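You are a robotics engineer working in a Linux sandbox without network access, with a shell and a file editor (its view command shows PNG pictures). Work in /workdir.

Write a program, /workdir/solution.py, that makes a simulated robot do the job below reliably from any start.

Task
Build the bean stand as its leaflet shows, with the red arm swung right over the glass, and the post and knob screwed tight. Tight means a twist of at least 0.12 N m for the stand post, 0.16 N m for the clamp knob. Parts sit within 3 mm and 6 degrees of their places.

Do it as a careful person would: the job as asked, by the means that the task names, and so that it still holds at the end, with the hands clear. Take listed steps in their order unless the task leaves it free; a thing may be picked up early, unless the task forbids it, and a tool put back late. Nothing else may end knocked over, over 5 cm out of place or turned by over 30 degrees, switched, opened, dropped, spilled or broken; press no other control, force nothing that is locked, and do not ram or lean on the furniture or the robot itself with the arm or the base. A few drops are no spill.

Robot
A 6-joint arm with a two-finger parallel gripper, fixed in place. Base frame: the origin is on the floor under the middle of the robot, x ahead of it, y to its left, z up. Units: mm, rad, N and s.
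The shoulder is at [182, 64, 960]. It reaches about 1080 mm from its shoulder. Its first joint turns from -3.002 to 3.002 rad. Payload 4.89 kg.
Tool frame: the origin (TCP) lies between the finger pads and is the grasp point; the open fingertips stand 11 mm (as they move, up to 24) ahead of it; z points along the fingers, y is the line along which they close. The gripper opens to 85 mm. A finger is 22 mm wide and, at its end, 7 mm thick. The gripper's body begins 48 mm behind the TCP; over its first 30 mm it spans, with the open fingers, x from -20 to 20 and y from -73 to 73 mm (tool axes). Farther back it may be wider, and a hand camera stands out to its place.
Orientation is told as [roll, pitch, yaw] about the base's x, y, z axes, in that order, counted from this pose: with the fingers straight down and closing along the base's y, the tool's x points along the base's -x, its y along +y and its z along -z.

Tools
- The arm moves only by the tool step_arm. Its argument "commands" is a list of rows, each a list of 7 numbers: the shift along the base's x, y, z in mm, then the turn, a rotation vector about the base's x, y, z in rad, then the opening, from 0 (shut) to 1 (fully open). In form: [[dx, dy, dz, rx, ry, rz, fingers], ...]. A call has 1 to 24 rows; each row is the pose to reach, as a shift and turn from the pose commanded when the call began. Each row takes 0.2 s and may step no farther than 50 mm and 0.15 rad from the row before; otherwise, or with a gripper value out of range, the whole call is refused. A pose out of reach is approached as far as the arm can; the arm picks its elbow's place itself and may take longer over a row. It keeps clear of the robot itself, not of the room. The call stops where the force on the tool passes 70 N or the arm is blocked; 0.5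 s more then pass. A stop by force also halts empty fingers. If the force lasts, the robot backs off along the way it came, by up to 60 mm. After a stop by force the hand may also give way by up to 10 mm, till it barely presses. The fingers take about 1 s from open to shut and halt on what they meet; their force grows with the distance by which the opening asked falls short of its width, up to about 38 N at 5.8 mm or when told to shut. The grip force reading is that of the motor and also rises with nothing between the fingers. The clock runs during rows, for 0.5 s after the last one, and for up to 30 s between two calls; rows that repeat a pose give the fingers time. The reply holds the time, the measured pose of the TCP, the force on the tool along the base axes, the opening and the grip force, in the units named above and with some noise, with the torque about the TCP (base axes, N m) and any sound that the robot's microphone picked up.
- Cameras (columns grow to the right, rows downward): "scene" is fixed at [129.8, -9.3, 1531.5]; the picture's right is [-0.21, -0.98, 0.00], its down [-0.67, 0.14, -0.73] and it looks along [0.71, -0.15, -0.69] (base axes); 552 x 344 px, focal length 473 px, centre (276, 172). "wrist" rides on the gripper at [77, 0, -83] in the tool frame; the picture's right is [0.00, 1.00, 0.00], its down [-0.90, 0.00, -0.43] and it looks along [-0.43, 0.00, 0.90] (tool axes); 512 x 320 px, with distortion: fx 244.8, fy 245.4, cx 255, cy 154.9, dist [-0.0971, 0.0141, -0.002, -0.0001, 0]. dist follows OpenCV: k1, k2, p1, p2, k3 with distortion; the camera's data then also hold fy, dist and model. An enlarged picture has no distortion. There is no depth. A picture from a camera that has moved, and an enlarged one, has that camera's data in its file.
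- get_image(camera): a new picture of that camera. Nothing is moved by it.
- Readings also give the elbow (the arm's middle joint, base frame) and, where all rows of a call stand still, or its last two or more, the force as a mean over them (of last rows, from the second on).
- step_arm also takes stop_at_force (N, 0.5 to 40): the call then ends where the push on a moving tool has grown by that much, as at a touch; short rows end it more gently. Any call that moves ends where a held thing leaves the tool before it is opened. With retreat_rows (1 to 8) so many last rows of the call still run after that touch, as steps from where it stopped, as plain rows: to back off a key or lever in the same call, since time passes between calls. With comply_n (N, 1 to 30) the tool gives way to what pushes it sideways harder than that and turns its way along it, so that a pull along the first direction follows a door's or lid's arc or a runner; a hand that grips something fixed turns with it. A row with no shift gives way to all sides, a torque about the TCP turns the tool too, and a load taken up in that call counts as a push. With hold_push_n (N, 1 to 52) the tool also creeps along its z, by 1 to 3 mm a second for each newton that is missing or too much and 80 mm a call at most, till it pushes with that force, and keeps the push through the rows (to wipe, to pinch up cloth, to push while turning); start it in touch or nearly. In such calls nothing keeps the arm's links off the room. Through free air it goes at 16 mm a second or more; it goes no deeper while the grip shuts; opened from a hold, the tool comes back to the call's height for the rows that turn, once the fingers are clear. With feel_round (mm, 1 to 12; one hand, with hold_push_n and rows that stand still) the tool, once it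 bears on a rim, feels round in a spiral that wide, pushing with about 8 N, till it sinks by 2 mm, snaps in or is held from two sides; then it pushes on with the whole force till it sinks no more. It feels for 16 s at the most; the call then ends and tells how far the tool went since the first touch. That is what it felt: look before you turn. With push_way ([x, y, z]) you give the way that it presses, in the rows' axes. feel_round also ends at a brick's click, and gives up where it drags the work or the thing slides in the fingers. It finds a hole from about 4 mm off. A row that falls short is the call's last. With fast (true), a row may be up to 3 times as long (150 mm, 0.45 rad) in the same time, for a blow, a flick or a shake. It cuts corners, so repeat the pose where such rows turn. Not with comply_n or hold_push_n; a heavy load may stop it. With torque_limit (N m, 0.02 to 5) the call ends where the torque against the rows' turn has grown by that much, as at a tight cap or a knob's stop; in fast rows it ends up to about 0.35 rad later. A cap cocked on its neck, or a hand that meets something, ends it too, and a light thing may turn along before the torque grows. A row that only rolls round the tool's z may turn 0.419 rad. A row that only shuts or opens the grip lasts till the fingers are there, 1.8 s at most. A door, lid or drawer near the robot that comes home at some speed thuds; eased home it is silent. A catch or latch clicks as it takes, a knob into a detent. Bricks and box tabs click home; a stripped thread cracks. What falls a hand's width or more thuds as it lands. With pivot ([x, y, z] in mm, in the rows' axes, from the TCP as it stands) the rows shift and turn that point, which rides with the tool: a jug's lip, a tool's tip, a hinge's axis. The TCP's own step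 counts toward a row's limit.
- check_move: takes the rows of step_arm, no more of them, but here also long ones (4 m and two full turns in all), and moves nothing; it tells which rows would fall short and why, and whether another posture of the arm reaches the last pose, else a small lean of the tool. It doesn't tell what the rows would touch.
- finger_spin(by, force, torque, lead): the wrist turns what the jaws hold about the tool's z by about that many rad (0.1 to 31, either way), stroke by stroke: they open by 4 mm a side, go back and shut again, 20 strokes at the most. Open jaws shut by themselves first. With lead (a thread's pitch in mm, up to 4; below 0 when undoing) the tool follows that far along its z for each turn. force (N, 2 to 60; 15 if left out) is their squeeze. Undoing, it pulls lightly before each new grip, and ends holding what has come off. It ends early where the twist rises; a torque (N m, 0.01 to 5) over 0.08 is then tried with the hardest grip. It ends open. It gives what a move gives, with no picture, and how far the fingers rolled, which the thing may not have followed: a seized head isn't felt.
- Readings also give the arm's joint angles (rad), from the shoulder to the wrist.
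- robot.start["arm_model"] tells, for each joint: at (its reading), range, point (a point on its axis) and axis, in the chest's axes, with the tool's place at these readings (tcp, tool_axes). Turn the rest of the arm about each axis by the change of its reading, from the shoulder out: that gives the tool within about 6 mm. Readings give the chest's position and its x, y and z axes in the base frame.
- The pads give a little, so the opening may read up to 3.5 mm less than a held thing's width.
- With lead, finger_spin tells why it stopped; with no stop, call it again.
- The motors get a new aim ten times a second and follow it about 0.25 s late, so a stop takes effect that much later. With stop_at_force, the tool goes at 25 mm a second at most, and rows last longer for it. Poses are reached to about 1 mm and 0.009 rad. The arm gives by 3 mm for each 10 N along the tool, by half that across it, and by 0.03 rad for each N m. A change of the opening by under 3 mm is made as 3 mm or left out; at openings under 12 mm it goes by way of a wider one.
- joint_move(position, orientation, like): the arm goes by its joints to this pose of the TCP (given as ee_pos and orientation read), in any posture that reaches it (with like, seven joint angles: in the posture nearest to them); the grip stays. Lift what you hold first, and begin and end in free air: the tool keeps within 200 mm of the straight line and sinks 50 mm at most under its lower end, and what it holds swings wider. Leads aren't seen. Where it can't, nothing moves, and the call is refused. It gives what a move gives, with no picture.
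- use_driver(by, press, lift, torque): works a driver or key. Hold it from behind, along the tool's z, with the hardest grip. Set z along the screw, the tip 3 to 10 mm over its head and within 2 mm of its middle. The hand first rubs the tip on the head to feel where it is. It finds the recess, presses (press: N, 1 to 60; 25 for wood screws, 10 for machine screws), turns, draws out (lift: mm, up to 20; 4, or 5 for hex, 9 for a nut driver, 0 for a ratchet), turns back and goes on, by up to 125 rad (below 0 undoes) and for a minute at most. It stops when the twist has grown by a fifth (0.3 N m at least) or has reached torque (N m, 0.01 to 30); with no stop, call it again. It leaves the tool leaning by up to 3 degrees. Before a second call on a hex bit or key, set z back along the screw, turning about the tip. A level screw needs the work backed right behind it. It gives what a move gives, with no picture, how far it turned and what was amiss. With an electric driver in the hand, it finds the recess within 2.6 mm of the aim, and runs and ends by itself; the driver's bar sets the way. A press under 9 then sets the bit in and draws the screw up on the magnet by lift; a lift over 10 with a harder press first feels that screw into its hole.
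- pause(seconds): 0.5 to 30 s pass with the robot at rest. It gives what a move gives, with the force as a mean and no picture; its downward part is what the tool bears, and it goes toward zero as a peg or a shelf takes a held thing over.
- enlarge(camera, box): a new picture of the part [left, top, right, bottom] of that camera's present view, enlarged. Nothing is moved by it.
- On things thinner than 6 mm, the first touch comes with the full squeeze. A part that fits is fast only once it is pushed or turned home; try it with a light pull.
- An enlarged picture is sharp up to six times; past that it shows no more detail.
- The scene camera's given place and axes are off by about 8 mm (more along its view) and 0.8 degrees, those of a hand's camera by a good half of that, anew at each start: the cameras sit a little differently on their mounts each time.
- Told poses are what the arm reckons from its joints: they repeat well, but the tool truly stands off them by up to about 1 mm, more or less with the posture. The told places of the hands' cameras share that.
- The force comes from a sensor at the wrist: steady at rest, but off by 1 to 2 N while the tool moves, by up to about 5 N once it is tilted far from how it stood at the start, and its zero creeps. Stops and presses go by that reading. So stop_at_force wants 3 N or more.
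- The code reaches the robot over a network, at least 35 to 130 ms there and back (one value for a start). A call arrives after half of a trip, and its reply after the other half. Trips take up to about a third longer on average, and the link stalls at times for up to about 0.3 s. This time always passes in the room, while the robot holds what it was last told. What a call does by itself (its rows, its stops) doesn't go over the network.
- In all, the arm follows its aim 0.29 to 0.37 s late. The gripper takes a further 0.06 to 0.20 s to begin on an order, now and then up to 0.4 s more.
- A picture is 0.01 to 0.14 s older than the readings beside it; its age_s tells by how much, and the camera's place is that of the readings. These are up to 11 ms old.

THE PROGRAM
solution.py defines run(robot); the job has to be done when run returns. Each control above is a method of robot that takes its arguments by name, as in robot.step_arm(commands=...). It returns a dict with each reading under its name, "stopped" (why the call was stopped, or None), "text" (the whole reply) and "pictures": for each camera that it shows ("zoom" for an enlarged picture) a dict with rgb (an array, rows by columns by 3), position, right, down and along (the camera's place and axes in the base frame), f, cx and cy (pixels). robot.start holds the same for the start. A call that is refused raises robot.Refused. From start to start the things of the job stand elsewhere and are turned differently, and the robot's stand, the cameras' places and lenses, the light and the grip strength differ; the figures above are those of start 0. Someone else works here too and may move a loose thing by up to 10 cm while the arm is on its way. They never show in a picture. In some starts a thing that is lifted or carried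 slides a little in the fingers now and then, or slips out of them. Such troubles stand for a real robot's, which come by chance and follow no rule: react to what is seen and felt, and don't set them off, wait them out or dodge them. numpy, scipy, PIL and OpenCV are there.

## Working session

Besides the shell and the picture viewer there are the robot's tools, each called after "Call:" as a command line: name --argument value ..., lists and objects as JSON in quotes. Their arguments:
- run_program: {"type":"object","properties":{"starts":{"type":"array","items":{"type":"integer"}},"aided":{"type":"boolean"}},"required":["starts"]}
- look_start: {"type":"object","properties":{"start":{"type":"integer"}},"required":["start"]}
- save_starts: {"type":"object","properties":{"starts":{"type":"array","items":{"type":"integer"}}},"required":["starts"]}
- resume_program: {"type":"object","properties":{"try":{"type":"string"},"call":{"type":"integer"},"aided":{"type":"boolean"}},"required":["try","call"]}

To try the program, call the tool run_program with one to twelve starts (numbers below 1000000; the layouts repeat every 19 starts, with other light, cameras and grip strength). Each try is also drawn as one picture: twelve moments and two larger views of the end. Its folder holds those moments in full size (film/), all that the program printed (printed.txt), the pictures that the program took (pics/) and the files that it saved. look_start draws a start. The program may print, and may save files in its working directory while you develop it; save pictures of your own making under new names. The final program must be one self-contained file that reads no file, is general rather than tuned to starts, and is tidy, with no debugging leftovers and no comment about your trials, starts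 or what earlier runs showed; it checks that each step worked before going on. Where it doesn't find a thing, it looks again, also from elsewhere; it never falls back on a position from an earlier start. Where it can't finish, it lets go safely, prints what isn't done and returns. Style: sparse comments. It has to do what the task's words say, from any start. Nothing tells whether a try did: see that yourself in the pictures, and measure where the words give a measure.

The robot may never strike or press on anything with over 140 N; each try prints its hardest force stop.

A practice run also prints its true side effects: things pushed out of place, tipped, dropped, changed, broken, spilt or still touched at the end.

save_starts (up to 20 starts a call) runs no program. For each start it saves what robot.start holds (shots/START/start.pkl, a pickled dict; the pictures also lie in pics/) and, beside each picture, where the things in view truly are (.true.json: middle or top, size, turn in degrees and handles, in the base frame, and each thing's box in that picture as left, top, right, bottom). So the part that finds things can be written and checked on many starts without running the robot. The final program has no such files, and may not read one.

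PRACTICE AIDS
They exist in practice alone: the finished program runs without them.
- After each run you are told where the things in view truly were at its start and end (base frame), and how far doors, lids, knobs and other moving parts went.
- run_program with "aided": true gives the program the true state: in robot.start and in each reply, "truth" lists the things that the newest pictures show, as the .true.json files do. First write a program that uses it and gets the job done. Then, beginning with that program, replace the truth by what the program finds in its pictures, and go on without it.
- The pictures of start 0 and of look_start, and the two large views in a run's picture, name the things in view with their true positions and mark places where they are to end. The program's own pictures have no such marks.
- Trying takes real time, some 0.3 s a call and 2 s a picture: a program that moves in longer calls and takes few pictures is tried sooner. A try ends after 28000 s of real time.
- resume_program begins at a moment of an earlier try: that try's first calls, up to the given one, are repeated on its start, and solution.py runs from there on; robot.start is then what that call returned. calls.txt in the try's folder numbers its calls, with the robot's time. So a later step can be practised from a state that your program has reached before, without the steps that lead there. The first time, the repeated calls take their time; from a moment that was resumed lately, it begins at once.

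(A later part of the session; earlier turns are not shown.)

View /workdir/v/a.png

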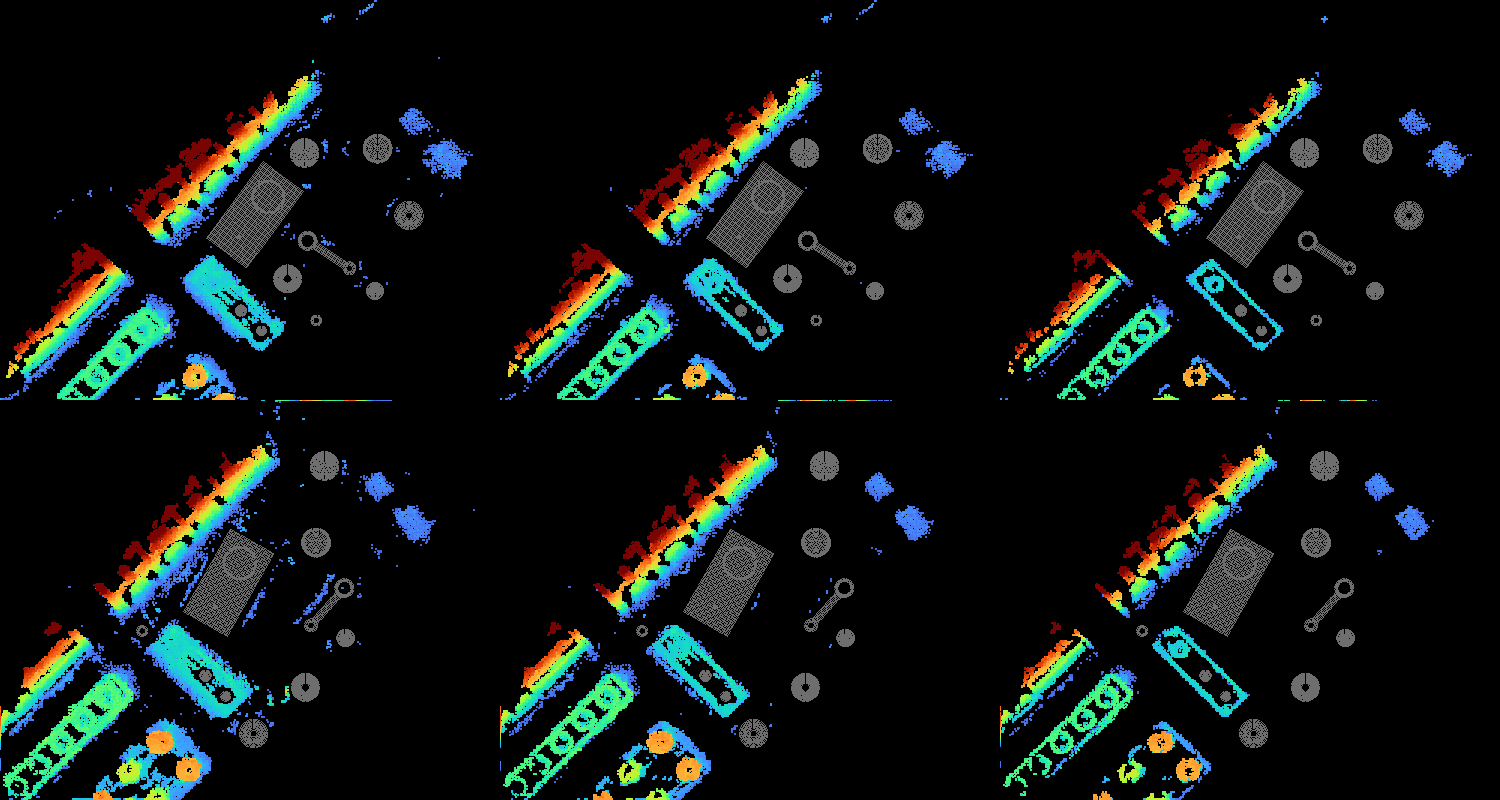

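```bash
cd /workdir; for d in runs/02[34]*; do echo "== $d"; grep -E "arm off|tightened|twist" $d/log.txt | sed -E 's/\[(-?[0-9. ]+ ){12,}/[... /' | cut -c1-190; done | head -120
```

```text
== runs/023_start22
  twist [ 0.01  0.01 -0.01 -0.01 -0.01  0.01  0.11  0.14  0.18  0.19  0.25  0.19] [-0.4, -0.4, 0.2]
tightened post 0.19 {'base': -36.0, 'post': -67.0, 'arm': 57.0, 'knob': -161.0}
  twist on [... 0.03] [0.1, -0.5, -0.1]
  twist [0.03 0.01 0.01 0.03 0.16] [0.4, -0.3, -0.2]
arm off by 6.58 {'base': -37.0, 'post': -67.0, 'arm': -43.0, 'knob': -120.0}
arm off by -0.44 {'base': -37.0, 'post': -67.0, 'arm': -36.0, 'knob': -120.0}
  twist [0.26] [0.0, -0.2, -0.3]
tightened knob 0.26 {'base': -37.0, 'post': -67.0, 'arm': -37.0, 'knob': -131.0}
arm off by 0.29 {'base': -37.0, 'post': -67.0, 'arm': -37.0, 'knob': -131.0}
== runs/023_start24
  twist [... 0.15] [-0.1, 0.0, -0.7]
tightened post 0.15 {'base': -45.0, 'post': -66.0, 'arm': 158.0, 'knob': 69.0}
  twist on [... 0.07] [1.9, 0.2, -0.8]
  twist [0.02 0.03 0.03 0.05 0.17] [0.2, -0.6, -0.8]
arm off by 3.7 {'base': -46.0, 'post': -66.0, 'arm': -49.0, 'knob': 100.0}
arm off by -0.18 {'base': -46.0, 'post': -66.0, 'arm': -45.0, 'knob': 100.0}
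  twist [0.26] [0.7, 0.1, 1.3]
tightened knob 0.26 {'base': -46.0, 'post': -66.0, 'arm': -46.0, 'knob': 91.0}
arm off by 0.24 {'base': -46.0, 'post': -66.0, 'arm': -46.0, 'knob': 91.0}
== runs/023_start31
  twist [... ] [0.7, 0.1, 0.4]
tightened post 0.2 {'base': -62.0, 'post': -120.0, 'arm': -52.0, 'knob': -39.0}
  twist on [... 0.05] [0.8, -0.2, 0.1]
  twist [0.03 0.02 0.02 0.04 0.05 0.17] [0.6, 0.4, -0.1]
arm off by 1.06 {'base': -62.0, 'post': -120.0, 'arm': -64.0, 'knob': -10.0}
arm off by 0.2 {'base': -62.0, 'post': -120.0, 'arm': -63.0, 'knob': -10.0}
  twist [0.27] [-3.5, -0.7, -0.3]
tightened knob 0.27 {'base': -62.0, 'post': -121.0, 'arm': -64.0, 'knob': -22.0}
arm off by 1.89 {'base': -62.0, 'post': -121.0, 'arm': -64.0, 'knob': -22.0}
arm off by -0.21 {'base': -62.0, 'post': -121.0, 'arm': -62.0, 'knob': -22.0}
== runs/023_start33
  twist on [... ] [-3.2, -1.3, 0.2]
  twist on [... ] [0.2, -0.2, -0.1]
  twist on [... 0.15] [0.4, 0.1, -0.2]
    twist = self.twist(FIRM, 1.2 * TIGHT[name])
  File "solution.py", line 1070, in twist
== runs/023_start34
  twist [... 0.22] [-0.8, 2.6, -0.1]
tightened post 0.22 {'base': -47.0, 'post': -70.0, 'arm': -58.0, 'knob': 56.0}
  twist on [... 0.06] [0.3, -1.1, 2.4]
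  twist [0.03 0.03 0.03 0.05 0.19] [3.3, -0.2, -0.4]
arm off by 4.82 {'base': -47.0, 'post': -70.0, 'arm': -51.0, 'knob': 90.0}
arm off by 0.36 {'base': -47.0, 'post': -70.0, 'arm': -47.0, 'knob': 90.0}
  twist [0.25] [0.0, -0.4, -0.2]
tightened knob 0.25 {'base': -47.0, 'post': -70.0, 'arm': -48.0, 'knob': 78.0}
arm off by 0.94 {'base': -47.0, 'post': -70.0, 'arm': -48.0, 'knob': 78.0}
arm off by 0.55 {'base': -47.0, 'post': -70.0, 'arm': -47.0, 'knob': 78.0}
== runs/023_start35
== runs/023_start36
  twist [... ] [-0.2, 2.1, 0.9]
tightened post 0.3 {'base': -48.0, 'post': -71.0, 'arm': -36.0, 'knob': 51.0}
  twist on [... 0.06] [-0.3, -1.5, 0.7]
  twist [0.04 0.03 0.01 0.04 0.17] [0.1, -1.7, 0.8]
arm off by 3.79 {'base': -48.0, 'post': -71.0, 'arm': -52.0, 'knob': 90.0}
arm off by 0.96 {'base': -48.0, 'post': -71.0, 'arm': -49.0, 'knob': 90.0}
arm off by -0.26 {'base': -48.0, 'post': -71.0, 'arm': -48.0, 'knob': 90.0}
  twist [0.29] [0.0, -1.5, 0.9]
tightened knob 0.29 {'base': -48.0, 'post': -71.0, 'arm': -48.0, 'knob': 78.0}
arm off by 0.38 {'base': -48.0, 'post': -71.0, 'arm': -48.0, 'knob': 78.0}
== runs/023_start37
  twist [0.   0.01 0.01 0.03 0.03 0.04 0.12 0.17 0.17 0.14 0.15] [-0.5, 3.7, -0.6]
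tightened post 0.15 {'base': -50.0, 'post': -43.0, 'arm': 113.0, 'knob': -128.0}
  twist on [... 0.07] [-0.8, 0.2, 0.6]
  twist [0.04 0.04 0.04 0.05 0.16] [-0.8, 0.4, 0.5]
arm off by 2.32 {'base': -50.0, 'post': -43.0, 'arm': -52.0, 'knob': -90.0}
arm off by 0.51 {'base': -50.0, 'post': -43.0, 'arm': -50.0, 'knob': -90.0}
  twist [0.22 0.21 0.27] [1.5, 1.6, 2.4]
tightened knob 0.27 {'base': -50.0, 'post': -52.0, 'arm': -60.0, 'knob': -112.0}
arm off by 10.74 {'base': -50.0, 'post': -52.0, 'arm': -60.0, 'knob': -112.0}
arm off by -0.05 {'base': -50.0, 'post': -52.0, 'arm': -50.0, 'knob': -112.0}
== runs/024_start22
  twist [... 0.24] [-0.1, -2.6, 0.0]
tightened post 0.24 {'base': -36.0, 'post': -67.0, 'arm': 57.0, 'knob': -161.0}
  twist on [... 0.08] [0.3, 0.0, 0.0]
  twist [0.02 0.05 0.04 0.13] [0.3, 0.3, -0.1]
arm off by 7.37 {'base': -36.0, 'post': -67.0, 'arm': -44.0, 'knob': -113.0}
arm off by -0.16 {'base': -36.0, 'post': -67.0, 'arm': -36.0, 'knob': -113.0}
  twist [0.2  0.24 0.22 0.47] [-2.1, 2.5, 0.0]
tightened knob 0.47 {'base': -36.0, 'post': -67.0, 'arm': -38.0, 'knob': -134.0}
arm off by 1.62 {'base': -36.0, 'post': -67.0, 'arm': -38.0, 'knob': -134.0}
arm off by -0.17 {'base': -36.0, 'post': -67.0, 'arm': -36.0, 'knob': -134.0}
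```

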